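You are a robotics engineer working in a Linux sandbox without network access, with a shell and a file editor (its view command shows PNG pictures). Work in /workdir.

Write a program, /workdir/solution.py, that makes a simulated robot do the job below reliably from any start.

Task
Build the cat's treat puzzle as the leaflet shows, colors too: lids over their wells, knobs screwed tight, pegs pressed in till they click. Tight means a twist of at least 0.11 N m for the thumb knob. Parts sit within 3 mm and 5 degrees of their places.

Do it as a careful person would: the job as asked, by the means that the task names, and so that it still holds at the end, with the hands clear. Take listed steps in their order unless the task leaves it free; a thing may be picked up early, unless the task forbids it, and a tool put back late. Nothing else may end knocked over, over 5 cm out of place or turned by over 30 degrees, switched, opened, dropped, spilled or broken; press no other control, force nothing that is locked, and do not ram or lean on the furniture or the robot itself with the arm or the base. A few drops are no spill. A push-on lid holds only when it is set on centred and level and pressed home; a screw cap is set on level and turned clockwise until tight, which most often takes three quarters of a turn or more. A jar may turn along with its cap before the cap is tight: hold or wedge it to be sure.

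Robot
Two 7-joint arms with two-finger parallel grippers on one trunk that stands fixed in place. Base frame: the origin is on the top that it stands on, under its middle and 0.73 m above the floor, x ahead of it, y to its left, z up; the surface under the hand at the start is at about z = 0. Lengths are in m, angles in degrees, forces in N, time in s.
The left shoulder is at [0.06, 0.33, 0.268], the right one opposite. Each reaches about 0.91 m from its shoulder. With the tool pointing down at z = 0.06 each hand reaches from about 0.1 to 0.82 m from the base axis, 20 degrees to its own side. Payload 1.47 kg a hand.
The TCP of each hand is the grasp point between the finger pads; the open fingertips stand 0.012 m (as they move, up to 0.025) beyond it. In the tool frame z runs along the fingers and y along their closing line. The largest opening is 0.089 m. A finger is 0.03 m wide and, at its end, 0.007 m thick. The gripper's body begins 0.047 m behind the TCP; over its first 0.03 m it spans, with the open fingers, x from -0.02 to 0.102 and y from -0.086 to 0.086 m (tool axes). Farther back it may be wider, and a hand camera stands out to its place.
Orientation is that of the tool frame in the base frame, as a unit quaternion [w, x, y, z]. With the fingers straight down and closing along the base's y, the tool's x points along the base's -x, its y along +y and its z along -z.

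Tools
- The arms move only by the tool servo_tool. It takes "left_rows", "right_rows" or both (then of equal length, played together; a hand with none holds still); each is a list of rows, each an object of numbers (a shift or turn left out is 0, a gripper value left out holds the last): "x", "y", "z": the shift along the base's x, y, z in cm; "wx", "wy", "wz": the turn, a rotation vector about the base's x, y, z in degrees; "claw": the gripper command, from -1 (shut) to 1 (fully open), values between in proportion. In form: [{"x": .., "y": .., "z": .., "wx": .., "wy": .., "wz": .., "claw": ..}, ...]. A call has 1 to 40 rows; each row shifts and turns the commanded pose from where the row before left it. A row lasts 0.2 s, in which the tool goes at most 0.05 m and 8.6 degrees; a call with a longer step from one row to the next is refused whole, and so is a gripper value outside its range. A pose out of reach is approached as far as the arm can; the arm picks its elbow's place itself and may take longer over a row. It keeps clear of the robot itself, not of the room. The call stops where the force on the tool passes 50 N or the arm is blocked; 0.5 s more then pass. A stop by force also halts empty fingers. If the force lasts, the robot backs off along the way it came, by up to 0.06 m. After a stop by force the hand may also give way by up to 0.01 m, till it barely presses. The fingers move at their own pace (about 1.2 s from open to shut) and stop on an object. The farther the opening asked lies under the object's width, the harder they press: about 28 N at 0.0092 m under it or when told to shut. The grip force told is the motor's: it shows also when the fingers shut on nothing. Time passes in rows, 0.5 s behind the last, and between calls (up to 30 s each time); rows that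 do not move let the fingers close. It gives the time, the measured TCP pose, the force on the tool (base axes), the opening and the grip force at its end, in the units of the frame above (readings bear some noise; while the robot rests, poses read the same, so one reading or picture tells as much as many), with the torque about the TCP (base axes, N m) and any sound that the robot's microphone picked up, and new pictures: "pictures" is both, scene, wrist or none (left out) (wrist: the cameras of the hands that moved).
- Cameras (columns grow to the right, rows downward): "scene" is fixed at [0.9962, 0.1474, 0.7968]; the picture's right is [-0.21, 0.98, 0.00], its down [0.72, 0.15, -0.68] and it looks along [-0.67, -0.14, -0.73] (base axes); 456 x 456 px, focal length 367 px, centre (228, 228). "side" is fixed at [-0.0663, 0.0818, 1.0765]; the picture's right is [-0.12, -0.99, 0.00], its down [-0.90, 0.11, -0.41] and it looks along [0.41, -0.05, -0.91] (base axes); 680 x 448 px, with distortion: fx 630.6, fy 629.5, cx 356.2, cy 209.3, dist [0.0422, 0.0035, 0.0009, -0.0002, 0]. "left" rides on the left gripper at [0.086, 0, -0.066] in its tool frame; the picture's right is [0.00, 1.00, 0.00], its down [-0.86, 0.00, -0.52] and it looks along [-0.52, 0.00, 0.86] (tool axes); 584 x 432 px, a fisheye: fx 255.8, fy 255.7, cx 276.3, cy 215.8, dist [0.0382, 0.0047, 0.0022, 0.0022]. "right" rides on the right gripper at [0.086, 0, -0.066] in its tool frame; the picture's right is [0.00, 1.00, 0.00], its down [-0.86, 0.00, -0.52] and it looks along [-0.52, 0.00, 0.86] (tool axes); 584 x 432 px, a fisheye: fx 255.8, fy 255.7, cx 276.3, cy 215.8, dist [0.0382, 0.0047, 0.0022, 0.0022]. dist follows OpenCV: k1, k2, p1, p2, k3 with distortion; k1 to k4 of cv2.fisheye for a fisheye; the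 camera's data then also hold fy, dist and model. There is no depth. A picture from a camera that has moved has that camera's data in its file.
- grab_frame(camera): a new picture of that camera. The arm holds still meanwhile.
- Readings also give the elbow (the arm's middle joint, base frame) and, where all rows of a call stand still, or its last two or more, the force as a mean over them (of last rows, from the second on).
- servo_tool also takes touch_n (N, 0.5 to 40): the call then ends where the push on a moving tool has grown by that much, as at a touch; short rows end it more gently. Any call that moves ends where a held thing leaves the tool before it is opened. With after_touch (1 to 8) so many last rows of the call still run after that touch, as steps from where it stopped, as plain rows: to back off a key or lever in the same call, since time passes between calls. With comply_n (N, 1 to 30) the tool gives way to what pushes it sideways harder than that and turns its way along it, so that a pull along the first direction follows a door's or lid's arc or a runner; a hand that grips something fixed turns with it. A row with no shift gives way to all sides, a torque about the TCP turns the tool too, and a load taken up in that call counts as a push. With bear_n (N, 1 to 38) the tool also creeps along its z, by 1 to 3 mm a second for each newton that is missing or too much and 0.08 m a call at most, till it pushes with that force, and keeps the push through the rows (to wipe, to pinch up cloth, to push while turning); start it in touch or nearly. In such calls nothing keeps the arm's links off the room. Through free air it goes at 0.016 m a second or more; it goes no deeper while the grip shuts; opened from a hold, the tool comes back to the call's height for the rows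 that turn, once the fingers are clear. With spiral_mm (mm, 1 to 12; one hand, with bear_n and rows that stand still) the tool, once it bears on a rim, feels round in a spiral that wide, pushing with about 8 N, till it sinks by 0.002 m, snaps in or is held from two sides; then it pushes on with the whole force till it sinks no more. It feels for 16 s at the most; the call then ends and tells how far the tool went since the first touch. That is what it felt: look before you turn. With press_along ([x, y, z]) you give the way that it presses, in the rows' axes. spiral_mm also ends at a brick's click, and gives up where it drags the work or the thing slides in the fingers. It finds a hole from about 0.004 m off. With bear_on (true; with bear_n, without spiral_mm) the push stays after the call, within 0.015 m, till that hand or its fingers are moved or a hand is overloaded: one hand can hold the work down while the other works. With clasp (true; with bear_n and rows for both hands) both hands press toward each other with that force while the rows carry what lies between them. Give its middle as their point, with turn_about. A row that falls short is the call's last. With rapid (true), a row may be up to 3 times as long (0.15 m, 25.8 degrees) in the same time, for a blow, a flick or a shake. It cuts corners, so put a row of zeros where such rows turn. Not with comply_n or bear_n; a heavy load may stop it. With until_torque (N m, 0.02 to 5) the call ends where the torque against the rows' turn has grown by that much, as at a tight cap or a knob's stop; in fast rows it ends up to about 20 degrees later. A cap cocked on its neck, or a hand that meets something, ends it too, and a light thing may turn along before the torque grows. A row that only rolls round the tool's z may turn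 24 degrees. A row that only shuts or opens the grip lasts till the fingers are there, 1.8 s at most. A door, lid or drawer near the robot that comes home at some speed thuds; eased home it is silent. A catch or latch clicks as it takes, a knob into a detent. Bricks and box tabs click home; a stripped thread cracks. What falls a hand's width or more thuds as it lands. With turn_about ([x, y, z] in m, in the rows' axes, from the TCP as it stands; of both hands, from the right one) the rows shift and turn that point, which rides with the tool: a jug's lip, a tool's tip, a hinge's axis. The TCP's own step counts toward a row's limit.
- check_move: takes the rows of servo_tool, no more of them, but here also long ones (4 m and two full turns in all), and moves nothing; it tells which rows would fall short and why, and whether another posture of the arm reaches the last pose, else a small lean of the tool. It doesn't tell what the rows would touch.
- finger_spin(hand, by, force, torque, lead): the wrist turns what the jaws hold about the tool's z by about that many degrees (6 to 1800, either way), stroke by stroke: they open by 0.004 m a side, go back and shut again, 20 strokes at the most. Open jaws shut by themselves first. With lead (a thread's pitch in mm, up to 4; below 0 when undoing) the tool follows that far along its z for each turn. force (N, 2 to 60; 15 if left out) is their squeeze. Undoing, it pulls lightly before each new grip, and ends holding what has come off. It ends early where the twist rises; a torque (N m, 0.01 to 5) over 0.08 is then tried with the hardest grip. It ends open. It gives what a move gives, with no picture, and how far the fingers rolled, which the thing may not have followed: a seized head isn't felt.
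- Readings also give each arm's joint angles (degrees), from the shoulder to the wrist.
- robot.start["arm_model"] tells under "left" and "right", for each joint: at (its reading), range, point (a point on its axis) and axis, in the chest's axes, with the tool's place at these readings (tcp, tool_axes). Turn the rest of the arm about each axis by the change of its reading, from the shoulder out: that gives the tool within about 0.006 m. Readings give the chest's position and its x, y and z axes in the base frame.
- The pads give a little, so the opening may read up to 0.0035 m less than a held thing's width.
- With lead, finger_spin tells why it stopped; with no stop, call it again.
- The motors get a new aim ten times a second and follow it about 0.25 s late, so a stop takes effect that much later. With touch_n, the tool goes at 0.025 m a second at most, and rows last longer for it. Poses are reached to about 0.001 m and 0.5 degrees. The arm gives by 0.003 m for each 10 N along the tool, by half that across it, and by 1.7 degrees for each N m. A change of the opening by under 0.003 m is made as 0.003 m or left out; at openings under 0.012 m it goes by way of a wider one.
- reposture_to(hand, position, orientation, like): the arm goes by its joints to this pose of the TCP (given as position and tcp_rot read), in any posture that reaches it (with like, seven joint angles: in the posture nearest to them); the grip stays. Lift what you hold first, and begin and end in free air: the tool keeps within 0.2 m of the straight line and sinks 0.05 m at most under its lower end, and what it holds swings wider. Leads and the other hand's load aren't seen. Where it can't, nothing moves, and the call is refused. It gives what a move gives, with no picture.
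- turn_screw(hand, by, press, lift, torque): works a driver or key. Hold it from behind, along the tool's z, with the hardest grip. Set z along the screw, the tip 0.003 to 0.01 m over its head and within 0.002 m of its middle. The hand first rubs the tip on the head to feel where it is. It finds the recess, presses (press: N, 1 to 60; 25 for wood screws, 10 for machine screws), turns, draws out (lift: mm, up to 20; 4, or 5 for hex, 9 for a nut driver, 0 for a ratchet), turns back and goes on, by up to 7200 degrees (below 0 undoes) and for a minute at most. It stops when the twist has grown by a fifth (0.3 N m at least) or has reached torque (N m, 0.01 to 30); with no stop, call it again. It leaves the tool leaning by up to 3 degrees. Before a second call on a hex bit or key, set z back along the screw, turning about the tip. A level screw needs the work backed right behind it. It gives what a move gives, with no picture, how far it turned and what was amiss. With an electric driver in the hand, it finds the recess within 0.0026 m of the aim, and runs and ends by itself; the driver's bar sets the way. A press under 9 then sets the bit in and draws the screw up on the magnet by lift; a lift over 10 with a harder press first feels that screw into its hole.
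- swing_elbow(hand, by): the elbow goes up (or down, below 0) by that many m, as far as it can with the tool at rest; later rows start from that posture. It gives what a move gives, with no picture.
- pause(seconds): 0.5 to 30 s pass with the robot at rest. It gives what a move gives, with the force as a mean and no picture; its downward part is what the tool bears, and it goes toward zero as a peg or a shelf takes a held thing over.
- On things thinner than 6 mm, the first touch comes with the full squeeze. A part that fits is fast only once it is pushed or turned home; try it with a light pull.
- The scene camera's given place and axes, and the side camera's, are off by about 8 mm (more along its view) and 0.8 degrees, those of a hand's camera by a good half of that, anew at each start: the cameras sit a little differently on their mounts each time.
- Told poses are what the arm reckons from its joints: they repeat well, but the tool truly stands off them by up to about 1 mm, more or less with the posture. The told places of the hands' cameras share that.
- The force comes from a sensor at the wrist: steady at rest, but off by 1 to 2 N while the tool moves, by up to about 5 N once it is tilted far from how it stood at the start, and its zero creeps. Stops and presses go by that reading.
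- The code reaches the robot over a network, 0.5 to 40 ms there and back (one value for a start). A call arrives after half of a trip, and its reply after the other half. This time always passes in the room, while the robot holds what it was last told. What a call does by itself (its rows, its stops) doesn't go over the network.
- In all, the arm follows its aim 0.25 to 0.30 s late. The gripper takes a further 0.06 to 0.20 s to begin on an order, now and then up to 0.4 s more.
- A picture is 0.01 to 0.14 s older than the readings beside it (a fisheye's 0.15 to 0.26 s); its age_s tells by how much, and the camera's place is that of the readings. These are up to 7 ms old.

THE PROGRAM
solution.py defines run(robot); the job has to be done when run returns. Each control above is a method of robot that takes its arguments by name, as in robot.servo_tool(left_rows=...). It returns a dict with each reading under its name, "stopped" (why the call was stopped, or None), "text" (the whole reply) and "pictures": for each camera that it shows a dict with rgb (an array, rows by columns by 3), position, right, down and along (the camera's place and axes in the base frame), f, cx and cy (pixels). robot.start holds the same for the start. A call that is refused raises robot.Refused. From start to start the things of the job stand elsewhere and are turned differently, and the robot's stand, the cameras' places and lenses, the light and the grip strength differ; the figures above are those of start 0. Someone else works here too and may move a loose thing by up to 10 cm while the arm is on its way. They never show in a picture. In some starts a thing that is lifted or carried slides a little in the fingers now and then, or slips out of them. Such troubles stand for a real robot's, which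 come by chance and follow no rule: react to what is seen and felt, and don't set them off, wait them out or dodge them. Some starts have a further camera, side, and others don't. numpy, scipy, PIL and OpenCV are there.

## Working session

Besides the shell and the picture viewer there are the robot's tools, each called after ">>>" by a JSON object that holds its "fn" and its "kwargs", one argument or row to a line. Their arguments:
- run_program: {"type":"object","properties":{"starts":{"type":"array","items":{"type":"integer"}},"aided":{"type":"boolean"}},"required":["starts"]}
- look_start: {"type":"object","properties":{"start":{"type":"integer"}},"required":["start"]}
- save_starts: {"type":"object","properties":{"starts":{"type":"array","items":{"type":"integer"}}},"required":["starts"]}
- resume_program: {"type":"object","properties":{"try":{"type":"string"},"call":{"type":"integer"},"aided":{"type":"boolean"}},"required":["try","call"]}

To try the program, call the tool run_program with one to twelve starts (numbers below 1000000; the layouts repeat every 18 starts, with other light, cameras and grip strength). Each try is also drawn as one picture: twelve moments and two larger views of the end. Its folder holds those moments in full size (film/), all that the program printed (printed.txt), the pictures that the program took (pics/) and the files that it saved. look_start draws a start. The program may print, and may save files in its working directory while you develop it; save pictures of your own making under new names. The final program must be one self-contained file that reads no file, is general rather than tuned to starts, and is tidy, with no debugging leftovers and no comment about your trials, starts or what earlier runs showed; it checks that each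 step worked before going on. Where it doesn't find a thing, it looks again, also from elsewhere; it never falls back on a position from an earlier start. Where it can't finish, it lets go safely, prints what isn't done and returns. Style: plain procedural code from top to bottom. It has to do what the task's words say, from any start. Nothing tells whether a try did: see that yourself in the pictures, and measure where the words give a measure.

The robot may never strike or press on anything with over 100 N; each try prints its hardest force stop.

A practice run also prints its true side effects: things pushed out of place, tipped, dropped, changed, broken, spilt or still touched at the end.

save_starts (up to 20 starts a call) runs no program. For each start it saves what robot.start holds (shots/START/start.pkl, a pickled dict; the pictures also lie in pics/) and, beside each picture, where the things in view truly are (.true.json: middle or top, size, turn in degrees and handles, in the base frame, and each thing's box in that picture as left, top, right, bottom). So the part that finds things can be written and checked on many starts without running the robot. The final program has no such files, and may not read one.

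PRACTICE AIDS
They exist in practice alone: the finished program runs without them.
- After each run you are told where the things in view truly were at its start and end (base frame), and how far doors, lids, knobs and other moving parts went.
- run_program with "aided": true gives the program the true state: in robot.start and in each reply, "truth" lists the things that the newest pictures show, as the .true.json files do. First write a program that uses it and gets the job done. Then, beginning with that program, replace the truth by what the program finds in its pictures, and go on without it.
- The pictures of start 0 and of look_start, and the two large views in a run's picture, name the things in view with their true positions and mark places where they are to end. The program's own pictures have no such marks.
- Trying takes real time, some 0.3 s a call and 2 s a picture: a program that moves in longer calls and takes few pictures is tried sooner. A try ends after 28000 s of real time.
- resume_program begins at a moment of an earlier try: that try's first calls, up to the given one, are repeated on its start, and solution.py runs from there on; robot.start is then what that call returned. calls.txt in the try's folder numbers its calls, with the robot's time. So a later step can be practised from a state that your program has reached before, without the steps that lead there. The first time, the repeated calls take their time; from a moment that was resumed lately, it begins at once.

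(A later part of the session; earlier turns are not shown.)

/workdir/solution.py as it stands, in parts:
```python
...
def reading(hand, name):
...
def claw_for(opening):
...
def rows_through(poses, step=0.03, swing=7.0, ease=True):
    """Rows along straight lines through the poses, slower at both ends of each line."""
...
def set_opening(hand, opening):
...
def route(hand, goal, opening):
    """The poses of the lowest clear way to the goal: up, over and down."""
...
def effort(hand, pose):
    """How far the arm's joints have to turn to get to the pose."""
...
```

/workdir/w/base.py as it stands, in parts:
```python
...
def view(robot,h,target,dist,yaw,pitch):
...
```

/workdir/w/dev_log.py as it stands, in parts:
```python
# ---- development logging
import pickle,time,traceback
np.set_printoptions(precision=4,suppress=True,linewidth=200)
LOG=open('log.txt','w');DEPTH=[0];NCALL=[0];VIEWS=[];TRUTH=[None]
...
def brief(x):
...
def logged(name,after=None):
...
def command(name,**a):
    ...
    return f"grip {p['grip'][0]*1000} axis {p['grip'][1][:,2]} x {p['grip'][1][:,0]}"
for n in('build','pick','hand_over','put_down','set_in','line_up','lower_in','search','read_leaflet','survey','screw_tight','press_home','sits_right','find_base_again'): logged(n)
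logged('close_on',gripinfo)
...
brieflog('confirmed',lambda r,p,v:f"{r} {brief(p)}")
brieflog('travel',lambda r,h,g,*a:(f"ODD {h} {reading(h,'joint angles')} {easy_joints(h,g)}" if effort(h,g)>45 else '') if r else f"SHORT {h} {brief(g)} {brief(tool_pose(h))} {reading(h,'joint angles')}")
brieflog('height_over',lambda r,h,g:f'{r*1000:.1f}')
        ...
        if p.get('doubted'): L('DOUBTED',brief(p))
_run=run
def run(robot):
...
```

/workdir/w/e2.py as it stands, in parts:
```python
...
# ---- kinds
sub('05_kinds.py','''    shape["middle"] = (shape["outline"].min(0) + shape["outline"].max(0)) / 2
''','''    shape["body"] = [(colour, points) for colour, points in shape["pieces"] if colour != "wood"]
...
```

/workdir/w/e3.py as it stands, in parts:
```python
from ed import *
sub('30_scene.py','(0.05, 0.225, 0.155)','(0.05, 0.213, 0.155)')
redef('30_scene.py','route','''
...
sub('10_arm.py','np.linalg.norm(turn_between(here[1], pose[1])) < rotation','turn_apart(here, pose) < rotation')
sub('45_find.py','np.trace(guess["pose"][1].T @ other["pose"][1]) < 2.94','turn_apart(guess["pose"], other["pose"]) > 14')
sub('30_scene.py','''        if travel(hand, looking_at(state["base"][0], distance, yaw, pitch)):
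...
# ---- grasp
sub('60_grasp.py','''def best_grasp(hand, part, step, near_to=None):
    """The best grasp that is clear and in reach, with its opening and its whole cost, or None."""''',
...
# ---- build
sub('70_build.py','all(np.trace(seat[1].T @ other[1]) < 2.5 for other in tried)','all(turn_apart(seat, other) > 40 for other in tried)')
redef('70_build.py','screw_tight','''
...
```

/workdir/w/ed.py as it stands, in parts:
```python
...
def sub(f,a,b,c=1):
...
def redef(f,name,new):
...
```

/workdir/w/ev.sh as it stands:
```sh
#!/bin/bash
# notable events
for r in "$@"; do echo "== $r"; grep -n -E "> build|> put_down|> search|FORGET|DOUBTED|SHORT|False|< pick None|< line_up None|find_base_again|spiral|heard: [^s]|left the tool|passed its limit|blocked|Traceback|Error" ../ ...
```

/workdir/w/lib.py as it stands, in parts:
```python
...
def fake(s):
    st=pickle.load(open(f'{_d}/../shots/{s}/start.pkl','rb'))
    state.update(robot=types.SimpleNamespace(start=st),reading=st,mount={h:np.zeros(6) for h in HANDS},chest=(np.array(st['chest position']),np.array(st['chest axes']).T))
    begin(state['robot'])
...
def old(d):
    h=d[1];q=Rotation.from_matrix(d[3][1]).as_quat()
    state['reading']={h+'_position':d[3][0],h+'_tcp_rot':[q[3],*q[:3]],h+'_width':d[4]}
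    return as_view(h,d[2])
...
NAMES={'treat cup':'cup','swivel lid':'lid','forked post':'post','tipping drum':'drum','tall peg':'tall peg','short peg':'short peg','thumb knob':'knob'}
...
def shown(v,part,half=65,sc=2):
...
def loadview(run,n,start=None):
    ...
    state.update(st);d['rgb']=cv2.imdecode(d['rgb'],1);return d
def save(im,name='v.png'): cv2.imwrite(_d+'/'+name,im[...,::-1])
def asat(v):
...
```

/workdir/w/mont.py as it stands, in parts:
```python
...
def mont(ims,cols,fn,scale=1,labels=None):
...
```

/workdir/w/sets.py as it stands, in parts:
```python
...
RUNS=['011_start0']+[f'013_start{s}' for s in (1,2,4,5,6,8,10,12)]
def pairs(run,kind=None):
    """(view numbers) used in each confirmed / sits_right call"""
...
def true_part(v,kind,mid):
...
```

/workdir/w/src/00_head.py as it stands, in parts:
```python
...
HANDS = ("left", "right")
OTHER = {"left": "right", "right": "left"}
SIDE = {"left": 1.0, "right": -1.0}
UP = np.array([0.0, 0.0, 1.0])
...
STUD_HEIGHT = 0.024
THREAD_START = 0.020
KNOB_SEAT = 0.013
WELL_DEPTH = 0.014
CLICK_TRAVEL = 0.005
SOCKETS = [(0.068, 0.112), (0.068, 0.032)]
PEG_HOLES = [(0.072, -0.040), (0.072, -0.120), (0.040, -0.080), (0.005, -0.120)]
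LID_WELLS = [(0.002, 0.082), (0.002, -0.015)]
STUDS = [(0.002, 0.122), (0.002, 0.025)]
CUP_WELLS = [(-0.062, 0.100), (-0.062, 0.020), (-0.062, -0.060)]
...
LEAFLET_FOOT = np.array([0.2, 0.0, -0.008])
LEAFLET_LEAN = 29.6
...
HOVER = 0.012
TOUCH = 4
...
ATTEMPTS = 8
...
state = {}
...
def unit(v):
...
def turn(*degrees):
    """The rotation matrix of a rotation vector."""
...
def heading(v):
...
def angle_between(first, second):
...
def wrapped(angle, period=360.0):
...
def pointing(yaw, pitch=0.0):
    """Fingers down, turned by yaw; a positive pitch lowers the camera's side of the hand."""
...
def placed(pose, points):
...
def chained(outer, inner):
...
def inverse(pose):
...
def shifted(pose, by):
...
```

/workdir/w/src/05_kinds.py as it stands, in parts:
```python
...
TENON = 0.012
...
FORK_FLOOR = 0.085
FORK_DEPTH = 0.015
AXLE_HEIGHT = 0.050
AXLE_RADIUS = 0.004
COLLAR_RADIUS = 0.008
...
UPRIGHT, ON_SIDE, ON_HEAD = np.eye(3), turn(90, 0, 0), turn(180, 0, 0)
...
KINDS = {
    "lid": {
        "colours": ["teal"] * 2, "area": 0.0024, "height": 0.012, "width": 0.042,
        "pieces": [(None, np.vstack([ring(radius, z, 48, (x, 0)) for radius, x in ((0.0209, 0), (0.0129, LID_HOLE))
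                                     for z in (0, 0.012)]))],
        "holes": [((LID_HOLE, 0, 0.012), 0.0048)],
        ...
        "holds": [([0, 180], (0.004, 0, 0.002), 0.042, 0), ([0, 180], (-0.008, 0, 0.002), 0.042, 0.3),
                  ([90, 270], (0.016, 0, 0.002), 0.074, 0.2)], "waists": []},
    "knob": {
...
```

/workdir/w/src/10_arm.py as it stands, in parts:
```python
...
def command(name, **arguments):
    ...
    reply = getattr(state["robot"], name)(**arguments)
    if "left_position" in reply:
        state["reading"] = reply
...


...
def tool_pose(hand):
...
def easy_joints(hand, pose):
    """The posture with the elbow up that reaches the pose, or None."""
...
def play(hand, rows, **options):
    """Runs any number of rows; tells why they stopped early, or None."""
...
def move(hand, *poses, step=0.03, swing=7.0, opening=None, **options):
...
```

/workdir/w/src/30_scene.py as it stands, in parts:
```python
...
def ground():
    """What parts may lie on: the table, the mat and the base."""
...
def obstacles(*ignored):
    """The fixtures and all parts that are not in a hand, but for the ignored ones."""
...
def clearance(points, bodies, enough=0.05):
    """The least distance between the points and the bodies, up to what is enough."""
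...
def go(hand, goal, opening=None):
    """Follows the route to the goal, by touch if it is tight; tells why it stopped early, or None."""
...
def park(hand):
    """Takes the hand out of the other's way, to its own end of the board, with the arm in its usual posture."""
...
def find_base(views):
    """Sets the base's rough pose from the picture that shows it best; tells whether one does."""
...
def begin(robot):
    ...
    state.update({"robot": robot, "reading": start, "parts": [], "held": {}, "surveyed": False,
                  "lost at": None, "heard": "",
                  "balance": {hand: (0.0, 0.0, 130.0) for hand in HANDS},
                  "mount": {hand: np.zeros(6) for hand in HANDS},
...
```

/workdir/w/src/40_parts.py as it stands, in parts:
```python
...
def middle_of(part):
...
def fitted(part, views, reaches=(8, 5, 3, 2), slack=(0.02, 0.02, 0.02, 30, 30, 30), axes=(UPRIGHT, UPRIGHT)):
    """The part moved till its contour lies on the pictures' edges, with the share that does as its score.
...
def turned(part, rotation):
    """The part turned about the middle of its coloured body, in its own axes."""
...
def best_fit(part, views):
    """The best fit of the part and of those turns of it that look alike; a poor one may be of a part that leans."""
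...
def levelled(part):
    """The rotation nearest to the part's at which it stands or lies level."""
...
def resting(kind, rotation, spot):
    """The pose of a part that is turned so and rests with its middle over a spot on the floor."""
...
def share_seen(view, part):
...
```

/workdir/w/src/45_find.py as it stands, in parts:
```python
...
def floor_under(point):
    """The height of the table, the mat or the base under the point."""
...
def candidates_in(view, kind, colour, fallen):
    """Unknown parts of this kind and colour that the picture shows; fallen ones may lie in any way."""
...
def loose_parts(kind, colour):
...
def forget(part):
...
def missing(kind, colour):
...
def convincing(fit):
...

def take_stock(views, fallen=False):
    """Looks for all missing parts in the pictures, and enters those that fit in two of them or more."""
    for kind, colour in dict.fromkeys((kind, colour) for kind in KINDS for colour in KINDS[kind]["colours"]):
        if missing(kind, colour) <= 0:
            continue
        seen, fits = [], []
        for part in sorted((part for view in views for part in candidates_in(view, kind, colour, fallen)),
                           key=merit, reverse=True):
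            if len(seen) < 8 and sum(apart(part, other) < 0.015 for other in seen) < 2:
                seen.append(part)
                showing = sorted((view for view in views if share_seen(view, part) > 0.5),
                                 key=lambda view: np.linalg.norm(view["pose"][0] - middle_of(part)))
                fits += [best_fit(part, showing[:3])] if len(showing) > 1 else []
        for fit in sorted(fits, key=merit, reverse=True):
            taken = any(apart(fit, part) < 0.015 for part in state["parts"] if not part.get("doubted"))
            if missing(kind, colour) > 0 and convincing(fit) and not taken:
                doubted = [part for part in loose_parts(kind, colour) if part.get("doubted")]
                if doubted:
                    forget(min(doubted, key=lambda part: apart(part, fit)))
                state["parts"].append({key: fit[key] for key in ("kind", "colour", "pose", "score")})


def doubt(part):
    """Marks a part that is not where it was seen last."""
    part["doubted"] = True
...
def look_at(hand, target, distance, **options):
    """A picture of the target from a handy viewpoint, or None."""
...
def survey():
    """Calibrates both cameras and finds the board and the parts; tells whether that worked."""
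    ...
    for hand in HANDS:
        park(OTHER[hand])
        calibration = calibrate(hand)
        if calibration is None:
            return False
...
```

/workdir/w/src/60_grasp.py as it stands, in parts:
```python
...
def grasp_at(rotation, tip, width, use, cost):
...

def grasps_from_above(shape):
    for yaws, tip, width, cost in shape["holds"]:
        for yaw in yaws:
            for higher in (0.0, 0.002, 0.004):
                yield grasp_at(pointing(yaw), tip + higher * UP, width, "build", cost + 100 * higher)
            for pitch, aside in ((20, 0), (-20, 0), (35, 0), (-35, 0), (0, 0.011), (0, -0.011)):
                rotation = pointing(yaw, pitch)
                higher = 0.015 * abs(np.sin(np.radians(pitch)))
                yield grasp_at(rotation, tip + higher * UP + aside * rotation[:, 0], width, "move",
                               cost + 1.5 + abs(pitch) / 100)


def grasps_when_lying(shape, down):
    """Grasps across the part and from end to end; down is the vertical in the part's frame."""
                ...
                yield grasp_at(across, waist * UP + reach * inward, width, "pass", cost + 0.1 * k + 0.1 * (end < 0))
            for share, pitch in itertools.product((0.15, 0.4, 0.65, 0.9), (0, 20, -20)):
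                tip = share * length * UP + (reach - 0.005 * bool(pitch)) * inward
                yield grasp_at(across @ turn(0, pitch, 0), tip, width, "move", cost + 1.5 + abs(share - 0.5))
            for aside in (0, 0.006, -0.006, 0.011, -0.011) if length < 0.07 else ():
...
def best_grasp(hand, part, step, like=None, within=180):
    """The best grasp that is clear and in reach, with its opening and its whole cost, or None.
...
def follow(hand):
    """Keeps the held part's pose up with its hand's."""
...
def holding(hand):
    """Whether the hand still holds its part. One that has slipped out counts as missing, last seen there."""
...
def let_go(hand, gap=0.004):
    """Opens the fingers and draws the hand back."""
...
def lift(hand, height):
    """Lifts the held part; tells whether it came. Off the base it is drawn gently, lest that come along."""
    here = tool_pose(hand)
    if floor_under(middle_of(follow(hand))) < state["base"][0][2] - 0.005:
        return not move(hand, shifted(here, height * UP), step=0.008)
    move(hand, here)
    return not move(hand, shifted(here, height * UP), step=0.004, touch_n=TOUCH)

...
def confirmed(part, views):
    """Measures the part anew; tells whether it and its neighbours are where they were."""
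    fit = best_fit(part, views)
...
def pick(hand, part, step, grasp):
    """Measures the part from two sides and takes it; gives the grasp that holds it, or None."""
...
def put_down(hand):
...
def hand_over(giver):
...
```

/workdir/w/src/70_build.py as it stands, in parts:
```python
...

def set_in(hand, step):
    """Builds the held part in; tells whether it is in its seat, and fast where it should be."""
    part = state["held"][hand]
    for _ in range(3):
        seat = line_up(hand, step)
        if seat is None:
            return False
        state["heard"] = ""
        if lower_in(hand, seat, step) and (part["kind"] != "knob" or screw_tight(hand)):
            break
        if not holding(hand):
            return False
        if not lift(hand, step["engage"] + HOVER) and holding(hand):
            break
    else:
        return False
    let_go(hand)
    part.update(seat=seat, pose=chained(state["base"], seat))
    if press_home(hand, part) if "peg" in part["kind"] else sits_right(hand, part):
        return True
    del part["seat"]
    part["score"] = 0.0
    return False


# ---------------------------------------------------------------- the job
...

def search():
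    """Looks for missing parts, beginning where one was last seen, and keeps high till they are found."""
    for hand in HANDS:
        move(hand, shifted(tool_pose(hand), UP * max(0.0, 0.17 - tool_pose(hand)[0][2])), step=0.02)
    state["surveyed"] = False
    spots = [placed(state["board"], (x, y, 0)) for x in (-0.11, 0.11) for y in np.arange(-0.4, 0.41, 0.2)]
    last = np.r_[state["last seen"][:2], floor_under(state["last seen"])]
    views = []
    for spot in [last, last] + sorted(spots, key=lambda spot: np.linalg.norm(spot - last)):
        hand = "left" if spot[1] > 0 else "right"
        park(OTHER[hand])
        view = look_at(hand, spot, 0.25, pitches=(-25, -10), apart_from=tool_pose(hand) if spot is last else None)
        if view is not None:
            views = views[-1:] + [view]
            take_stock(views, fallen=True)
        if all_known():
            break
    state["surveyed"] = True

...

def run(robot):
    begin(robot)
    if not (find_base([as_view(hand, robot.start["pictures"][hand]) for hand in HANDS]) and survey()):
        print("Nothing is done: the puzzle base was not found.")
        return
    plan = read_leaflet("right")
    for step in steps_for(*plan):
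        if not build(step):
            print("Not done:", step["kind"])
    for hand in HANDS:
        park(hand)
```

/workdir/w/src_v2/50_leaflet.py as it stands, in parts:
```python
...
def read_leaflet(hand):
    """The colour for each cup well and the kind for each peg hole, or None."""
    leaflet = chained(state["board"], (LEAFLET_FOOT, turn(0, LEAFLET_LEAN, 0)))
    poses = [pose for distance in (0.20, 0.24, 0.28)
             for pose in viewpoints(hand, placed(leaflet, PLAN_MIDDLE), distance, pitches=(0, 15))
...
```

```bash
cd /workdir/w && cat > e4.py <<'E'
from ed import *
sub('60_grasp.py','''    here = tool_pose(hand)
    if floor_under(middle_of(follow(hand))) < state["base"][0][2] - 0.005:
        return not move(hand, shifted(here, height * UP), step=0.008)
    move(hand, here)
    return not move(hand, shifted(here, height * UP), step=0.004, touch_n=TOUCH)''','''    if floor_under(middle_of(follow(hand))) < state["base"][0][2] - 0.005:
        return not move(hand, shifted(tool_pose(hand), height * UP), step=0.008)
    play(hand, [{}] * 4, comply_n=2)
    return not move(hand, shifted(tool_pose(hand), height * UP), step=0.004, touch_n=TOUCH)''')
redef('70_build.py','set_in','''
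def set_in(hand, step):
    """Builds the held part in; tells whether it is in its seat, and fast where it should be."""
    part = state["held"][hand]
    for _ in range(3):
        seat = line_up(hand, step)
        if seat is None:
            return False
        state["heard"] = ""
        inside = lower_in(hand, seat, step) and (part["kind"] != "knob" or screw_tight(hand))
        if inside or not holding(hand) or not lift(hand, step["engage"] + HOVER - height_over(hand, seat_pose(hand, seat))):
            break
    else:
        return False
    if not holding(hand):
        return False
    let_go(hand)
    part.update(seat=seat, pose=chained(state["base"], seat))
    check = press_home if "peg" in part["kind"] else sits_right
    if (inside or part["kind"] != "knob") and check(hand, part):
        return True
    del part["seat"]
    doubt(part)
    return False
''')
redef('45_find.py','take_stock','''
def take_stock(views, fallen=False):
    """Looks for all missing parts in the pictures, and enters those that fit in two of them or more."""
    for kind, colour in dict.fromkeys((kind, colour) for kind in KINDS for colour in KINDS[kind]["colours"]):
        if missing(kind, colour) <= 0:
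            continue
        doubted = [part for part in loose_parts(kind, colour) if part.get("doubted")]
        guesses = sorted((part for view in views for part in candidates_in(view, kind, colour, fallen)),
                         key=merit, reverse=True)
        seen, fits = [], []
        for part in [dict(part, cover=0.3) for part in doubted] + guesses:
            if len(seen) < 8 and sum(apart(part, other) < 0.015 for other in seen) < 2 + len(doubted):
                seen.append(part)
                showing = sorted((view for view in views if share_seen(view, part) > 0.5),
                                 key=lambda view: np.linalg.norm(view["pose"][0] - middle_of(part)))
                fits += [best_fit(part, showing[:3])] if len(showing) > 1 else []
        for fit in sorted(fits, key=merit, reverse=True):
            taken = any(apart(fit, part) < 0.015 for part in state["parts"] if not part.get("doubted"))
            if missing(kind, colour) > 0 and convincing(fit) and not taken:
                doubted.sort(key=lambda part: apart(part, fit))
                if doubted:
                    forget(doubted.pop(0))
                state["parts"].append({key: fit[key] for key in ("kind", "colour", "pose", "score")})
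''')
redef('70_build.py','search','''
def search():
    """Looks for missing parts, beginning where one was lost, and keeps high till they are found."""
    for hand in HANDS:
        move(hand, shifted(tool_pose(hand), UP * max(0.0, 0.17 - tool_pose(hand)[0][2])), step=0.02)
    last = state["base"][0] if state["lost at"] is None else np.r_[state["lost at"][:2], floor_under(state["lost at"])]
    state.update({"surveyed": False, "lost at": None})
    spots = [placed(state["board"], (x, y, 0)) for x in (-0.11, 0.11) for y in np.arange(-0.4, 0.41, 0.2)]
    for spot in [last] + sorted(spots, key=lambda spot: np.linalg.norm(spot - last)):
        hand = "left" if spot[1] > 0 else "right"
        park(OTHER[hand])
        views = [look_at(hand, spot, 0.24, pitches=(-25, -10))]
        views.append(look_at(hand, spot, 0.24, pitches=(-25, -10), apart_from=tool_pose(hand)))
        take_stock([view for view in views if view is not None], fallen=True)
        if all_known():
            break
    state["surveyed"] = True
''')
redef('70_build.py','easiest','''
def parts_for(step):
    return [part for part in loose_parts(step["kind"], step["colour"]) if not part.get("doubted")]


def easiest(step):
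    """The part to take for this step, with the hand and the grasp, or None. One on the base goes first."""
    choices = [choice_for(part, step) for part in parts_for(step) if part.get("tugs", 0) < 2]
    return min((choice for choice in choices if choice is not None), default=None,
               key=lambda choice: choice[2]["cost"] - 1000 * floor_under(middle_of(choice[0])))
''')
redef('70_build.py','build','''
def take_and_set(part, hand, grasp, step):
    """Takes the part, passes it on if it lay on its side, and builds it in; tells whether it is in."""
    park(OTHER[hand])
    grasp = pick(hand, part, step, grasp)
    if grasp is None or grasp["use"] == "move":
        return False
    if grasp["use"] == "pass":
        return hand_over(hand) and set_in(OTHER[hand], step)
    return set_in(hand, step)


def build(step):
    """Does one step of the leaflet, and puts down what a hand still holds after a try; tells whether it is done."""
    for _ in range(ATTEMPTS):
        with contextlib.suppress(*state["faults"]):
            if state["lost at"] is not None or not parts_for(step):
                search()
            choice = easiest(step)
            if choice is None:
                return False
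            if take_and_set(*choice, step):
                return True
        for hand in HANDS:
            with contextlib.suppress(*state["faults"]):
                if holding(hand):
                    put_down(hand)
    return False


def prepare():
    """Finds the base, the parts and the plan, looking again from elsewhere if need be; gives the steps or None."""
    views = [as_view(hand, state["robot"].start["pictures"][hand]) for hand in HANDS]
    for pitch in (-15, -30, 5, -15):
        with contextlib.suppress(*state["faults"]):
            if find_base(views) and survey():
                plan = read_leaflet("right") or read_leaflet("left")
                if plan is not None:
                    return steps_for(*plan)
        state.update({"parts": [], "surveyed": False})
        for hand in HANDS:
            go(hand, (state["shoulder"][hand] * [1, 0.5, 0] + [0.3, 0, 0.32], pointing(30 * SIDE[hand], pitch)))
        views = [shoot(hand) for hand in HANDS]
    return None
''')
redef('70_build.py','run','''
def run(robot):
    begin(robot)
    steps = prepare()
    if steps is None:
        print("Nothing is done: the puzzle base, its board or the leaflet could not be made out.")
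        return
    if not all_known():
        search()
    for step in 2 * steps:
        if not step["done"] and all(earlier["done"] for earlier in step["after"]):
            step["done"] = build(step)
    for hand in HANDS:
        park(hand)
    for step in steps:
        if not step["done"]:
            print(f"Not done: the {step['colour']} {step['kind']} at {step['seat'][0][:2]} on the base.")
''')
sub('30_scene.py','''"lost at": None, "heard": "",
''','''"lost at": None, "heard": "", "faults": (robot.Refused, ValueError, cv2.error),
''')
sub('50_leaflet.py','''    leaflet = chained(state["board"], (LEAFLET_FOOT, turn(0, LEAFLET_LEAN, 0)))
    poses''','''    park(OTHER[hand])
    leaflet = chained(state["board"], (LEAFLET_FOOT, turn(0, LEAFLET_LEAN, 0)))
    poses''')
redef('50_leaflet.py','steps_for','''
def step_for(kind, xy, z, engage, stop=0.0, colour=None, after=()):
    """A step: the part, its seat on the base, how far over the seat it begins to engage and stops sliding freely,
    and the steps that it rests on."""
    return {"kind": kind, "colour": colour or KINDS[kind]["colours"][0], "seat": (np.array([*xy, z]), turn(0, 0, 90)),
            "engage": engage, "stop": stop, "after": after, "done": False}


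def steps_for(cup_colours, peg_kinds):
    """The leaflet's steps in their order."""
    lids = [step_for("lid", xy, 0, STUD_HEIGHT) for xy in LID_WELLS]
    knobs = [step_for("knob", xy, KNOB_SEAT, STUD_HEIGHT - KNOB_SEAT, THREAD_START - KNOB_SEAT, after=[lid])
             for xy, lid in zip(STUDS, lids)]
    cups = [step_for("cup", xy, -WELL_DEPTH, WELL_DEPTH, colour=colour) for xy, colour in zip(CUP_WELLS, cup_colours)]
    pegs = [step_for(kind, xy, -TENON, TENON, CLICK_TRAVEL) for kind in ("short peg", "tall peg")
            for xy, wanted in zip(PEG_HOLES, peg_kinds) if wanted == kind]
    posts = [step_for("post", xy, -WELL_DEPTH, WELL_DEPTH) for xy in SOCKETS]
    drum = step_for("drum", np.mean(SOCKETS, axis=0), FORK_FLOOR - WELL_DEPTH + AXLE_RADIUS - AXLE_HEIGHT,
                    FORK_DEPTH + COLLAR_RADIUS - AXLE_RADIUS, after=posts)
    return lids + knobs + cups + pegs + posts + [drum]
''')
E
python3 e4.py
sed -i 's/types.SimpleNamespace(start=st)/types.SimpleNamespace(start=st,Refused=KeyError)/' lib.py
sed -i 's/^def save(im/def tilt_of(a): return angle_between(a,UP)\ndef save(im/' lib.py
cat t31.py | cut -c1-200; cat t27.py | cut -c1-200
```

```text
from lib import *
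C=pickle.load(open('cal_all.pkl','rb'))
for s in (1,2,3,4,6,12,17):
    V=load_survey(s);T=[t for t in truth(s) if 'base' in t['name']][0];tb=np.array([*T['centre'][:2],0.034])
    for h in HANDS:
        W=[v for v in V if v['hand']==h]
        d=np.array([v['told'][0]-placed(v['hands'][h][0],CAMERA_IN_TOOL) for v in W])*1000
        state['base']=C[s,h]['base'];pose,err=fit_mount(h,C[s,h]['S'])
        print(s,h,'cam-tool',d.mean(0).round(1),'sd',d.std(0).round(1),'base err told',((pose[0]-tb)*1000).round(1),'-> tool',((pose[0]-tb)*1000-d.mean(0)).round(1),round(err,3),T['centre'])
from lib import *
ims=[]
for s,h in((1,'left'),(3,'right')):
    V=[v for v in load_survey(s) if v['hand']==h]
    print(len(V),[round(v['hands'][h][1],4) for v in V])
    m=np.mean([v['rgb'].astype(float) for v in V],0).astype(np.uint8)
    im=m[235:400,90:470];im=cv2.resize(im,None,fx=4,fy=4,interpolation=cv2.INTER_CUBIC);im=(255*(im/255.)**0.6).astype(np.uint8)
    v=V[0];tool,op=v['hands'][h];tool=(tool[0]+(state['offset'][h] if h=='right' else 0),tool[1])
    for low,high in hand_boxes(op)[:2]:
        draw(im,v,placed(tool,box_points(low,high,0.004)),(255,0,0),4,(90,235))
    ims.append(im)
mont(ims,1,'v.png')
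```

```bash
cd /workdir/w && cat > t53.py <<'E'
from sets import *
import sys
def survey_views(run):
    ns=[]
    for l in open(f'../runs/{run}/log.txt'):
        if ' shoot ' in l: ns.append(int(l.split()[-1]))
        if '< survey' in l: break
    V=[loadview(run,n) for n in ns];loadview(run,ns[-1]+1)
    V=[mounted(v,state['mount'][v['hand']]) for v in V]
    L=[v for v in V if v['hand']=='left'];R=[v for v in V if v['hand']=='right']
    return L[:5:2]+L[-4:]+R[:5:2]+R[-4:],V
if __name__=='__main__':
  for run in (sys.argv[1:] or RUNS):
    U,V=survey_views(run);asat(U[-1]);state['parts']=[]
    T={(t['name'],tuple(np.round(t['centre'],2))):t for v in V for t in (v['truth'] or [])}
    t0=time.process_time();take_stock(U)
    out=[]
    for p in state['parts']:
        c=middle_of(p);t=min([t for t in T.values() if NAMES.get(t['name'])==p['kind']],key=lambda t:np.linalg.norm(c-t['centre']))
        e=np.linalg.norm(c-t['centre'])*1000;dy=wrapped(heading(p['pose'][1][:,0])-t['yaw'],180) if p['kind'] in('post','drum','lid') else 0
        if e>2.5 or abs(dy)>5 or p['score']<0.45: out.append(f"{p['kind']} e{e:.1f} dy{dy:.0f} s{p['score']:.2f}")
    print(run,len(state['parts']),f'cpu{time.process_time()-t0:.0f}',out)
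E
python3 t53.py
```

```text
011_start0 14 cpu19 []
013_start1 14 cpu19 []
013_start2 14 cpu17 ['cup e2.6 dy0 s0.67']
013_start4 14 cpu23 ['tall peg e10.8 dy0 s0.69', 'post e2.7 dy-1 s0.48']
013_start5 14 cpu17 []
013_start6 14 cpu17 []
013_start8 14 cpu20 []
013_start10 14 cpu18 []
013_start12 14 cpu16 []
```

```bash
cd /workdir/w && cat > t54.py <<'E'
from sets import *
run='013_start8'
for n in list(range(44,50))+list(range(84,150)):
    v=loadview(run,n)
    d=[t for t in v['truth'] or [] if 'drum' in t['name']]
    if d and np.linalg.norm(v['pose'][0]-d[0]['centre'])<0.33 and unit(np.array(d[0]['centre'])-v['pose'][0])@v['pose'][1][:,2]>0.7 and not state['held']: print(n,np.round(d[0]['centre'],3),d[0]['tilt'],round(d[0]['yaw']),v['pose'][0].round(2),end=' | ')
E
python3 t54.py
```

```text
44 [0.448 0.259 0.043] 62 -105 [0.28 0.14 0.15] | 45 [0.448 0.259 0.043] 62 -105 [0.33 0.17 0.18] | 47 [0.448 0.259 0.042] 62 -105 [0.28 0.06 0.2 ] | 84 [0.448 0.259 0.042] 63 -106 [0.43 0.07 0.23] | 85 [0.448 0.259 0.042] 63 -106 [0.3  0.08 0.21] | 86 [0.448 0.259 0.042] 63 -106 [0.43 0.01 0.21] | 87 [0.448 0.259 0.042] 63 -106 [0.36 0.03 0.21] | 88 [0.448 0.259 0.042] 63 -106 [0.43 0.07 0.24] | 89 [0.448 0.259 0.042] 63 -106 [0.5  0.03 0.21] | 90 [0.448 0.259 0.042] 63 -106 [0.44 0.06 0.23] | 92 [0.448 0.259 0.042] 63 -106 [0.52 0.16 0.23] | 93 [0.448 0.259 0.042] 63 -106 [0.5  0.29 0.21] | 94 [0.448 0.259 0.042] 63 -106 [0.56 0.45 0.19] | 95 [0.448 0.259 0.042] 63 -106 [0.55 0.36 0.24] | 96 [0.448 0.259 0.042] 63 -106 [0.62 0.28 0.2 ] | 97 [0.448 0.259 0.042] 63 -106 [0.56 0.32 0.23] | 98 [0.448 0.259 0.042] 63 -106 [0.57 0.23 0.24] | 99 [0.448 0.259 0.042] 63 -106 [0.49 0.19 0.24] | 100 [0.448 0.259 0.042] 63 -106 [0.43 0.17 0.24] | 101 [0.448 0.259 0.042] 63 -106 [0.57 0.45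 0.24] | 102 [0.448 0.259 0.042] 63 -106 [0.39 0.   0.24] | 110 [0.448 0.259 0.042] 63 -106 [0.55 0.15 0.2 ] | 111 [0.448 0.259 0.042] 63 -106 [0.5  0.18 0.22] | 112 [0.447 0.249 0.042] 65 -105 [0.41 0.23 0.24] | 113 [0.447 0.249 0.042] 65 -105 [0.39 0.23 0.23] | 114 [0.447 0.249 0.042] 65 -105 [0.49 0.19 0.22] | 115 [0.448 0.247 0.042] 65 -98 [0.41 0.15 0.2 ] | 116 [0.448 0.247 0.042] 65 -98 [0.5  0.19 0.22] | 117 [0.445 0.247 0.04 ] 68 -97 [0.41 0.23 0.24] | 118 [0.445 0.247 0.04 ] 68 -97 [0.39 0.23 0.23] | 119 [0.445 0.247 0.04 ] 68 -97 [0.49 0.19 0.22] | 120 [0.445 0.247 0.04 ] 68 -97 [0.41 0.15 0.2 ] | 121 [0.445 0.247 0.04 ] 68 -97 [0.49 0.19 0.22] | 122 [0.445 0.247 0.04 ] 69 -97 [0.41 0.15 0.2 ] | 123 [0.445 0.247 0.04 ] 69 -97 [0.47 0.19 0.22] | 124 [0.444 0.248 0.04 ] 69 -101 [0.4  0.16 0.19] | 125 [0.444 0.248 0.04 ] 69 -101 [0.32 0.25 0.17] | 130 [0.48  0.044 0.044] 121 -128 [0.42 0.03 0.25] | 131 [0.48  0.044 0.044] 121 -128 [0.49 0.   0.22] | 132 [0.48  0.044 0.044] 121 -128 [0.46 0.1  0.28] | 133 [0.48  0.044 0.044] 121 -128 [0.43 0.03 0.27] | 134 [0.48  0.044 0.044] 121 -128 [0.5  0.07 0.22] | 135 [0.48  0.044 0.044] 121 -128 [0.51 0.07 0.21] | 139 [0.489 0.095 0.029] 89 -166 [0.42 0.2  0.25] | 140 [0.489 0.095 0.029] 89 -166 [0.51 0.17 0.25] | 141 [0.489 0.095 0.029] 89 -166 [0.43 0.25 0.22] | 142 [0.489 0.095 0.029] 89 -166 [0.43 0.15 0.28] | 143 [0.489 0.095 0.029] 89 -166 [0.39 0.2  0.27] | 144 [0.489 0.095 0.029] 89 -166 [0.43 0.13 0.24] | 145 [0.489 0.095 0.029] 89 -166 [0.44 0.18 0.19] | 146 [0.489 0.095 0.029] 89 -166 [0.54 0.21 0.16] | 
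```

```bash
cd /workdir/w && cat > t55.py <<'E'
from sets import *
run='013_start8';ims=[];lab=[]
for ns in ((44,45),(92,93),(97,99),(110,111),(113,114),(120,121),(130,131),(133,134),(139,140),(142,143)):
    V=[loadview(run,n) for n in ns];asat(V[-1])
    t=[t for t in V[-1]['truth'] if 'drum' in t['name']][0]
    state['parts']=[p for p in state['parts'] if p['kind']!='drum']
    t0=time.process_time();take_stock(V,True)
    p=[p for p in state['parts'] if p['kind']=='drum']
    if not p: print(ns,'none',t['tilt'],[len(candidates_in(v,'drum','white',True)) for v in V]);continue
    p=p[0];print(ns,((middle_of(p)-t['centre'])*1000).round(1),round(tilt_of(p['pose'][1][:,2])),t['tilt'],round(p['score'],2),f'cpu{time.process_time()-t0:.0f}')
    ims.append(shown(V[1],p,75,1.6));lab.append(ns[1])
mont(ims,5,'v.png',1,lab)
E
python3 t55.py
```

```text
(44, 45) [-0.5 -0.3 -0.8] 61 62 0.65 cpu3
(92, 93) [ 0.5 -1.1 -0.3] 62 63 0.55 cpu3
(97, 99) [-0.5 -0.4 -0.9] 62 63 0.49 cpu4
(110, 111) none 63 [0, 0]
(113, 114) [-0.1 -0.5 -0.5] 63 65 0.48 cpu4
(120, 121) [-0.4  0.3 -0.6] 68 68 0.61 cpu4
(130, 131) [-1.5 -0.5  0.2] 120 121 0.6 cpu4
(133, 134) [-0.8 -0.7 -1.5] 121 121 0.57 cpu3
(139, 140) [ 0.1 -1.5 -0.6] 89 89 0.64 cpu3
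(142, 143) [-0.8  0.1  1.2] 87 89 0.55 cpu3
```

View /workdir/w/v.png

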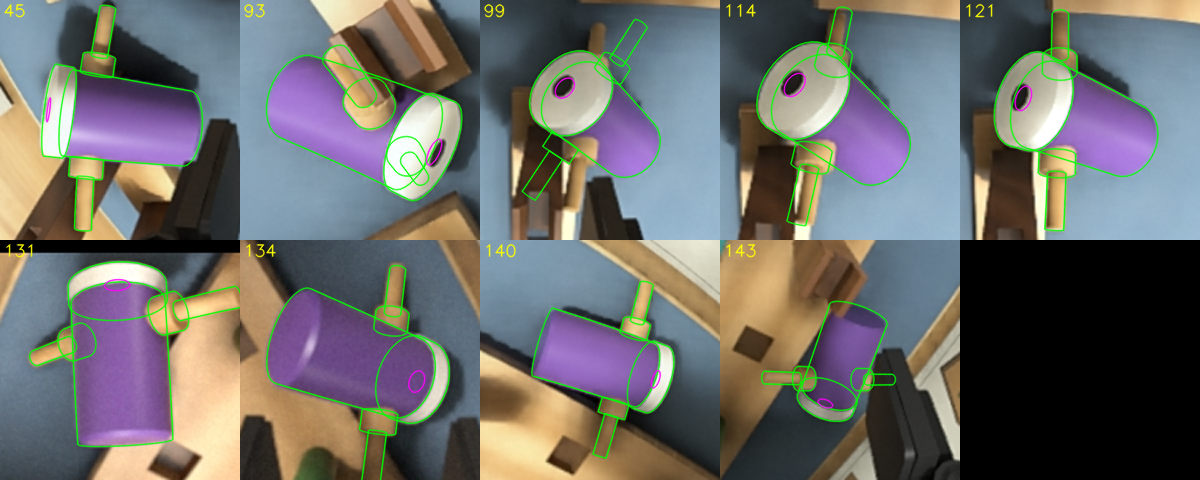

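```bash
cd /workdir/w && cat > t56.py <<'E'
from sets import *
for run in RUNS:
    out=[]
    for what,k,mid,ns in pairs(run,'post'):
        V=[loadview(run,n) for n in ns];asat(V[-1])
        p,t=true_part(V[-1],'post',mid)
        if p is None or t['tilt']>2: continue
        f=[fitted(turned(p,R),V,slack=(0.02,0.02,0.004,10,10,30)) for R in(UPRIGHT,turn(0,0,90))]
        f.sort(key=lambda f:abs(wrapped(heading(f['pose'][1][:,0])-t['yaw'],180)))
        out.append(f"{what[0]}{ns[0]}:{f[0]['score']:.2f}/{f[1]['score']:.2f}"+(' !!' if f[0]['score']<f[1]['score']+0.03 else ''))
    print(run,' | '.join(out))
E
python3 t56.py
cat > t57.py <<'E'
from t53 import *
rng=np.random.default_rng(int(sys.argv[1]));kinds=sys.argv[2].split(',');N=int(sys.argv[3])
steps=None;bad=[]
for run in RUNS[1:]:
    U,V=survey_views(run);asat(U[-1]);state['surveyed']=True
    for h in HANDS:
        g=(state["shoulder"][h]*[1,1,0]+[0.34,0.10*SIDE[h],0.30],pointing(180));q=Rotation.from_matrix(g[1]).as_quat()
        state['reading'].update({h+'_position':g[0],h+'_tcp_rot':[q[3],*q[:3]],h+'_joint angles':easy_joints(h,g)})
    steps=steps_for(['red','yellow','blue'],['short peg','tall peg']*2);order=[s['kind'] for s in steps]
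    allp=list(state['parts'])
    for kind in kinds:
        k0=order.index(kind);step=steps[k0]
        state['parts']=[p for p in allp if order.index(p['kind'])>=k0]
        P=[p for p in state['parts'] if p['kind']==kind]
        for _ in range(N):
            p=P[rng.integers(len(P))];old=p['pose']
            for _ in range(100):
                a=rng.uniform(0,6.3);spot=middle_of(p)+rng.uniform(0.03,0.1)*np.array([np.cos(a),np.sin(a),0]);spot[2]=floor_under(spot)
                pose=resting(kind,turn(0,0,rng.uniform(-180,180))@levelled(p),spot)
                pts=np.vstack([placed(pose,np.linspace(KINDS[kind]['outline'],KINDS[kind]['outline']*[1,1,0]+[0,0,KINDS[kind]['heart'][2]],5).reshape(-1,3))])
                if spot[2]<0.02 and clearance(pts,obstacles(p)+ground()[2:],0.01)>0.0005 and clearance(pts,ground()[:2],0.01)>-0.0005: break
            else: continue
            p['pose']=pose;c=choice_for(p,step)
            loc=placed(inverse(state['board']),middle_of(p))
            if c is None:
                keep=state['parts'];state['parts']=[p];c2=choice_for(p,step);state['parts']=keep
                print(run[4:],kind,'NONE' if c2 is None else 'neighbour',loc.round(3),'world',middle_of(p).round(2)[:2],'axis',round(heading(state['board'][1].T@pose[1][:,2 if 'peg' in kind else 0])))
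            bad.append((kind,'none' if c is None else c[2]['use']))
            p['pose']=old
import collections;print(collections.Counter(bad))
E
(timeout 550 python3 t57.py 1 "lid,knob,cup,post,drum" 8 > o1 2>&1 &) ; timeout 550 python3 t57.py 2 "short peg,tall peg" 12 > o2 2>&1; sleep 20; cat o1 o2
```

```text
011_start0 p92:0.56/0.46 | s95:0.51/0.46 | p97:0.50/0.41 | s100:0.49/0.39
013_start1 p95:0.53/0.43 | s98:0.58/0.49 | p100:0.53/0.47 | s103:0.52/0.45
013_start2 p102:0.53/0.46 | s105:0.53/0.44 | p107:0.56/0.45 | s110:0.50/0.40
013_start4 p126:0.64/0.55 | s129:0.60/0.50 | p131:0.63/0.54 | s134:0.56/0.46 | p137:0.58/0.47 | s140:0.51/0.46
013_start5 p87:0.56/0.45 | s90:0.53/0.43 | p92:0.55/0.45 | s95:0.49/0.40
013_start6 p93:0.61/0.49 | s96:0.54/0.47 | p98:0.56/0.46 | s101:0.56/0.46 | p104:0.57/0.44 | s107:0.54/0.46
013_start8 p81:0.59/0.50 | s84:0.56/0.48 | p87:0.56/0.46 | p89:0.62/0.52 | s92:0.56/0.48 | p122:0.52/0.42
013_start10 p105:0.52/0.43 | s108:0.48/0.40 | p110:0.44/0.37 | s113:0.49/0.40
013_start12 p89:0.55/0.44 | s92:0.51/0.42 | p94:0.61/0.51 | s97:0.59/0.50
start8 tall peg NONE [ 0.219 -0.23  -0.001] world [ 0.58 -0.18] axis 6
Counter({('tall peg', 'pass'): 89, ('short peg', 'pass'): 74, ('short peg', 'move'): 22, ('tall peg', 'move'): 6, ('tall peg', 'none'): 1})
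```

```bash
cd /workdir/w && sleep 200; cat o1; pgrep -f t57 | wc -l
```

```text
start5 knob NONE [-0.147 -0.464  0.001] world [ 0.21 -0.41] axis -161
start6 lid NONE [-0.108 -0.421 -0.003] world [ 0.25 -0.37] axis 163
start8 lid NONE [ 0.167 -0.223  0.006] world [ 0.53 -0.17] axis 49
Counter({('post', 'build'): 64, ('drum', 'build'): 56, ('lid', 'build'): 55, ('cup', 'move'): 41, ('knob', 'move'): 40, ('knob', 'build'): 23, ('cup', 'build'): 23, ('drum', 'move'): 8, ('lid', 'move'): 7, ('lid', 'none'): 2, ('knob', 'none'): 1})
0
```

```bash
cd /workdir/w && grep -h "< pick" ../runs/013_start*/log.txt | grep -o -E "<(move|build|pass) w[0-9.]+|None" | sort | uniq -c
cat > t58.py <<'E'
from t53 import *
def setup(run):
    U,V=survey_views(run);asat(U[-1]);state['surveyed']=True
    for h in HANDS:
        g=(state["shoulder"][h]*[1,1,0]+[0.34,0.10*SIDE[h],0.30],pointing(180));q=Rotation.from_matrix(g[1]).as_quat()
        state['reading'].update({h+'_position':g[0],h+'_tcp_rot':[q[3],*q[:3]],h+'_joint angles':easy_joints(h,g)})
    return steps_for(['red','yellow','blue'],['short peg','tall peg']*2)
if __name__=='__main__':
  for run in RUNS[1:5]:
    steps=setup(run)
    print(run,state['reading']['left_joint angles'].round())
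    for p in state['parts']:
        if p['kind'] in('cup','knob'):
            st=[s for s in steps if s['kind']==p['kind']][0]
            print('  ',p['kind'],middle_of(p).round(2),[(g['use'],round(g['cost'],2)) if g else None for g in(best_grasp(h,p,st) for h in HANDS)])
E
python3 t58.py
```

```text
      1 <build w0.018
     18 <build w0.02
     16 <build w0.028
     44 <build w0.042
      3 <build w0.074
      5 <move w0.018
     11 <move w0.028
     12 <move w0.042
      2 <move w0.05
      3 <move w0.067
      1 <move w0.074
     37 <pass w0.018
      4 <pass w0.042
     16 None
013_start1 [ -1. -25. -13. 129.  -5.  76. -11.]
   knob [ 0.22 -0.39  0.02] [('move', 1.84), ('move', 1.82)]
   knob [ 0.26 -0.24  0.02] [('build', 0.14), ('move', 1.76)]
   cup [0.14 0.16 0.03] [('move', 1.82), ('build', 0.16)]
   cup [0.2  0.33 0.03] [('move', 1.9), ('move', 1.64)]
   cup [0.17 0.08 0.03] [('build', 0.18), ('build', 0.15)]
013_start2 [ -1. -25. -13. 129.  -5.  76. -11.]
   knob [ 0.24 -0.29  0.02] [('build', 0.14), ('move', 1.8)]
   knob [ 0.19 -0.04  0.02] [('build', 0.14), ('build', 0.14)]
   cup [0.23 0.04 0.03] [('build', 0.13), ('build', 0.14)]
   cup [0.29 0.33 0.03] [('build', 0.37), ('build', 0.14)]
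   cup [0.22 0.16 0.03] [('build', 0.4), ('build', 0.15)]
013_start4 [ -1. -25. -13. 129.  -5.  76. -11.]
   knob [ 0.19 -0.23  0.02] [('build', 0.15), ('move', 1.89)]
   knob [ 0.24 -0.32  0.02] [('build', 0.14), ('move', 1.75)]
   cup [0.22 0.13 0.03] [('build', 0.22), ('build', 0.14)]
   cup [0.2  0.36 0.03] [('move', 1.9), ('build', 0.15)]
   cup [0.3  0.29 0.03] [('build', 0.32), ('build', 0.13)]
013_start5 [ -1. -25. -13. 129.  -5.  76. -11.]
   knob [ 0.22 -0.16  0.02] [('build', 0.14), ('build', 0.39)]
   knob [ 0.26 -0.33  0.02] [('build', 0.15), ('move', 1.76)]
   cup [0.19 0.36 0.03] [('move', 1.91), ('move', 1.65)]
   cup [0.29 0.3  0.03] [('build', 0.36), ('build', 0.13)]
   cup [0.2  0.15 0.03] [('build', 0.42), ('build', 0.15)]
```

```bash
cd /workdir/w && cat > e5.py <<'E'
from ed import *
redef('60_grasp.py','grasps_from_above','''
def grasps_from_above(shape):
    for yaws, tip, width, cost in shape["holds"]:
        leans = [(pitch, 0) for pitch in (20, -20, 35, -35, -45)] + [(0, 0.011), (0, -0.011)] * (tip[0] >= 0)
        for yaw in yaws:
            for higher in (0.0, 0.002, 0.004):
                yield grasp_at(pointing(yaw), tip + higher * UP, width, "build", cost + 100 * higher)
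            for pitch, aside in leans:
                rotation = pointing(yaw, pitch)
                higher = 0.015 * abs(np.sin(np.radians(pitch)))
                yield grasp_at(rotation, tip + higher * UP + aside * rotation[:, 0], width, "move",
                               cost + 1.5 + abs(pitch) / 100)
''')
sub('60_grasp.py','''itertools.product((0.15, 0.4, 0.65, 0.9), (0, 20, -20)):
                tip = share * length * UP + (reach - 0.005 * bool(pitch)) * inward
                yield grasp_at(across @ turn(0, pitch, 0), tip, width, "move", cost + 1.5 + abs(share - 0.5))''',
'''itertools.product((0.05, 0.2, 0.4, 0.65, 0.85, 1.0), (0, 20, -20, 35, -35)):
                tip = share * length * UP + (reach - abs(pitch) / 4000) * inward
                yield grasp_at(across @ turn(0, pitch, 0), tip, width, "move",
                               cost + 1.5 + abs(share - 0.5) + abs(pitch) / 200)''')
sub('05_kinds.py','''                  ([90, 270], (0.016, 0, 0.002), 0.074, 0.2)], "waists": []},''','''                  ([90, 270], (0.016, 0, 0.002), 0.074, 0.2), ([20, 160, 200, 340], (-0.008, 0, 0.002), 0.042, 0.9)],
        "waists": []},''')
s=open('dev_log.py').read()
s=s.replace("import pickle,time,traceback\n","import pickle,time,traceback,os,re\ndef tilt_of(a): return angle_between(a,UP)\n")
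s=s.replace('''(f"ODD {h} {reading(h,'joint angles')} {easy_joints(h,g)}" if effort(h,g)>45 else '') if r''',"'' if r")
s=s.replace("'find_base_again'): logged(n)","'find_base_again','lift'): logged(n)\nbrieflog('route',lambda r,h,g,o:f'TIGHT {h} {r[0]*1000:.1f} top {r[1][0][0][2]:.2f}' if r[0]<0.006 else '')\nbrieflog('doubt',lambda r,p:'DOUBT '+brief(p))")
s=s[:s.index('_run=run')]+'''class _Sup:
    def __init__(s,*e): s.e=e
    def __enter__(s): pass
    def __exit__(s,t,v,tb):
        if t and issubclass(t,s.e): L('SUPPRESSED',''.join(traceback.format_exception(t,v,tb))[-700:]);return True
import types
contextlib=types.SimpleNamespace(suppress=_Sup)
NAMES={'treat cup':'cup','swivel lid':'lid','forked post':'post','tipping drum':'drum','tall peg':'tall peg','short peg':'short peg','thumb knob':'knob'}
HIGH={'lid':.040,'knob':.057,'cup':.039,'short peg':.047,'tall peg':.056,'post':.070,'drum':.096}
STEPS=[]
_steps_for=steps_for
def steps_for(*a): STEPS[:]=_steps_for(*a);L('PLAN',a);return list(STEPS)
def verdict():
    T=command('grab_frame',camera='scene').get('truth')
    if not T: return
    B=[t for t in T if 'base' in t['name']][0];base=(np.array(B['centre']),turn(0,0,heading(state['base'][1][:,0])));bad=[]
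    for s in STEPS:
        c=[t for t in T if NAMES.get(t['name'])==s['kind']]
        if not c: bad.append(s['kind']+' unseen');continue
        want=placed(chained(base,s['seat']),KINDS[s['kind']]['middle']);want[2]=HIGH[s['kind']]
        t=min(c,key=lambda t:np.linalg.norm(want-t['centre']));e=(t['centre']-want)*1000
        dy=wrapped(t['yaw']-heading(base[1][:,0])-90,180) if s['kind'] in('lid','post','drum') else 0
        if np.abs(e[:2]).max()>2.5 or abs(e[2])>1.3 or t['tilt']>3.5 or abs(dy)>3.5: bad.append(f"{s['kind']} {e.round(1)} tilt{t['tilt']} dy{dy:.0f}")
    L('VERDICT','OK' if not bad and all(s['done'] for s in STEPS) else 'BAD',bad,[s['kind'] for s in STEPS if not s['done']])
START=int((re.findall(r'start(\\d+)',os.getcwd()) or [0])[-1])
RNG=np.random.default_rng(START);DROPPED=set()
_go=go
def go(hand,goal,opening=None):
    p=state['held'].get(hand)
    if 900<=START<1000 and p is not None and CURRENT[0] not in DROPPED:
        DROPPED.add(CURRENT[0])
        if RNG.random()<(0.3 if 'peg' in p['kind'] else 0.6):
            rows=rows_through([tool_pose(hand),*route(hand,goal,opening)[1]],0.025,7.0);k=RNG.integers(len(rows))
            rows[k]['claw']=claw_for(p['width']+0.008);play(hand,rows[:k+3]);L('FORCED DROP',brief(follow(hand)));set_opening(hand,0);return 'dropped'
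    return _go(hand,goal,opening)
CURRENT=[None]
_build=build
def build(step): CURRENT[0]=id(step);return _build(step)
_run=run
def run(robot):
    try: _run(robot);verdict()
    except Exception: L(traceback.format_exc());print(traceback.format_exc())
    L('CWD',os.getcwd(),'maxrss',__import__('resource').getrusage(0).ru_maxrss//1024)
'''
open('dev_log.py','w').write(s)
E
python3 e5.py; ./mk.sh dev_log.py; python3 -m pyflakes ../solution.py 2>/dev/null | head; sed -i 's/grep -n -E "> build|/grep -n -E "VERDICT|SUPPRESSED|TIGHT|FORCED|DOUBT |> build|/' ev.sh
```

```text
(no output)
```

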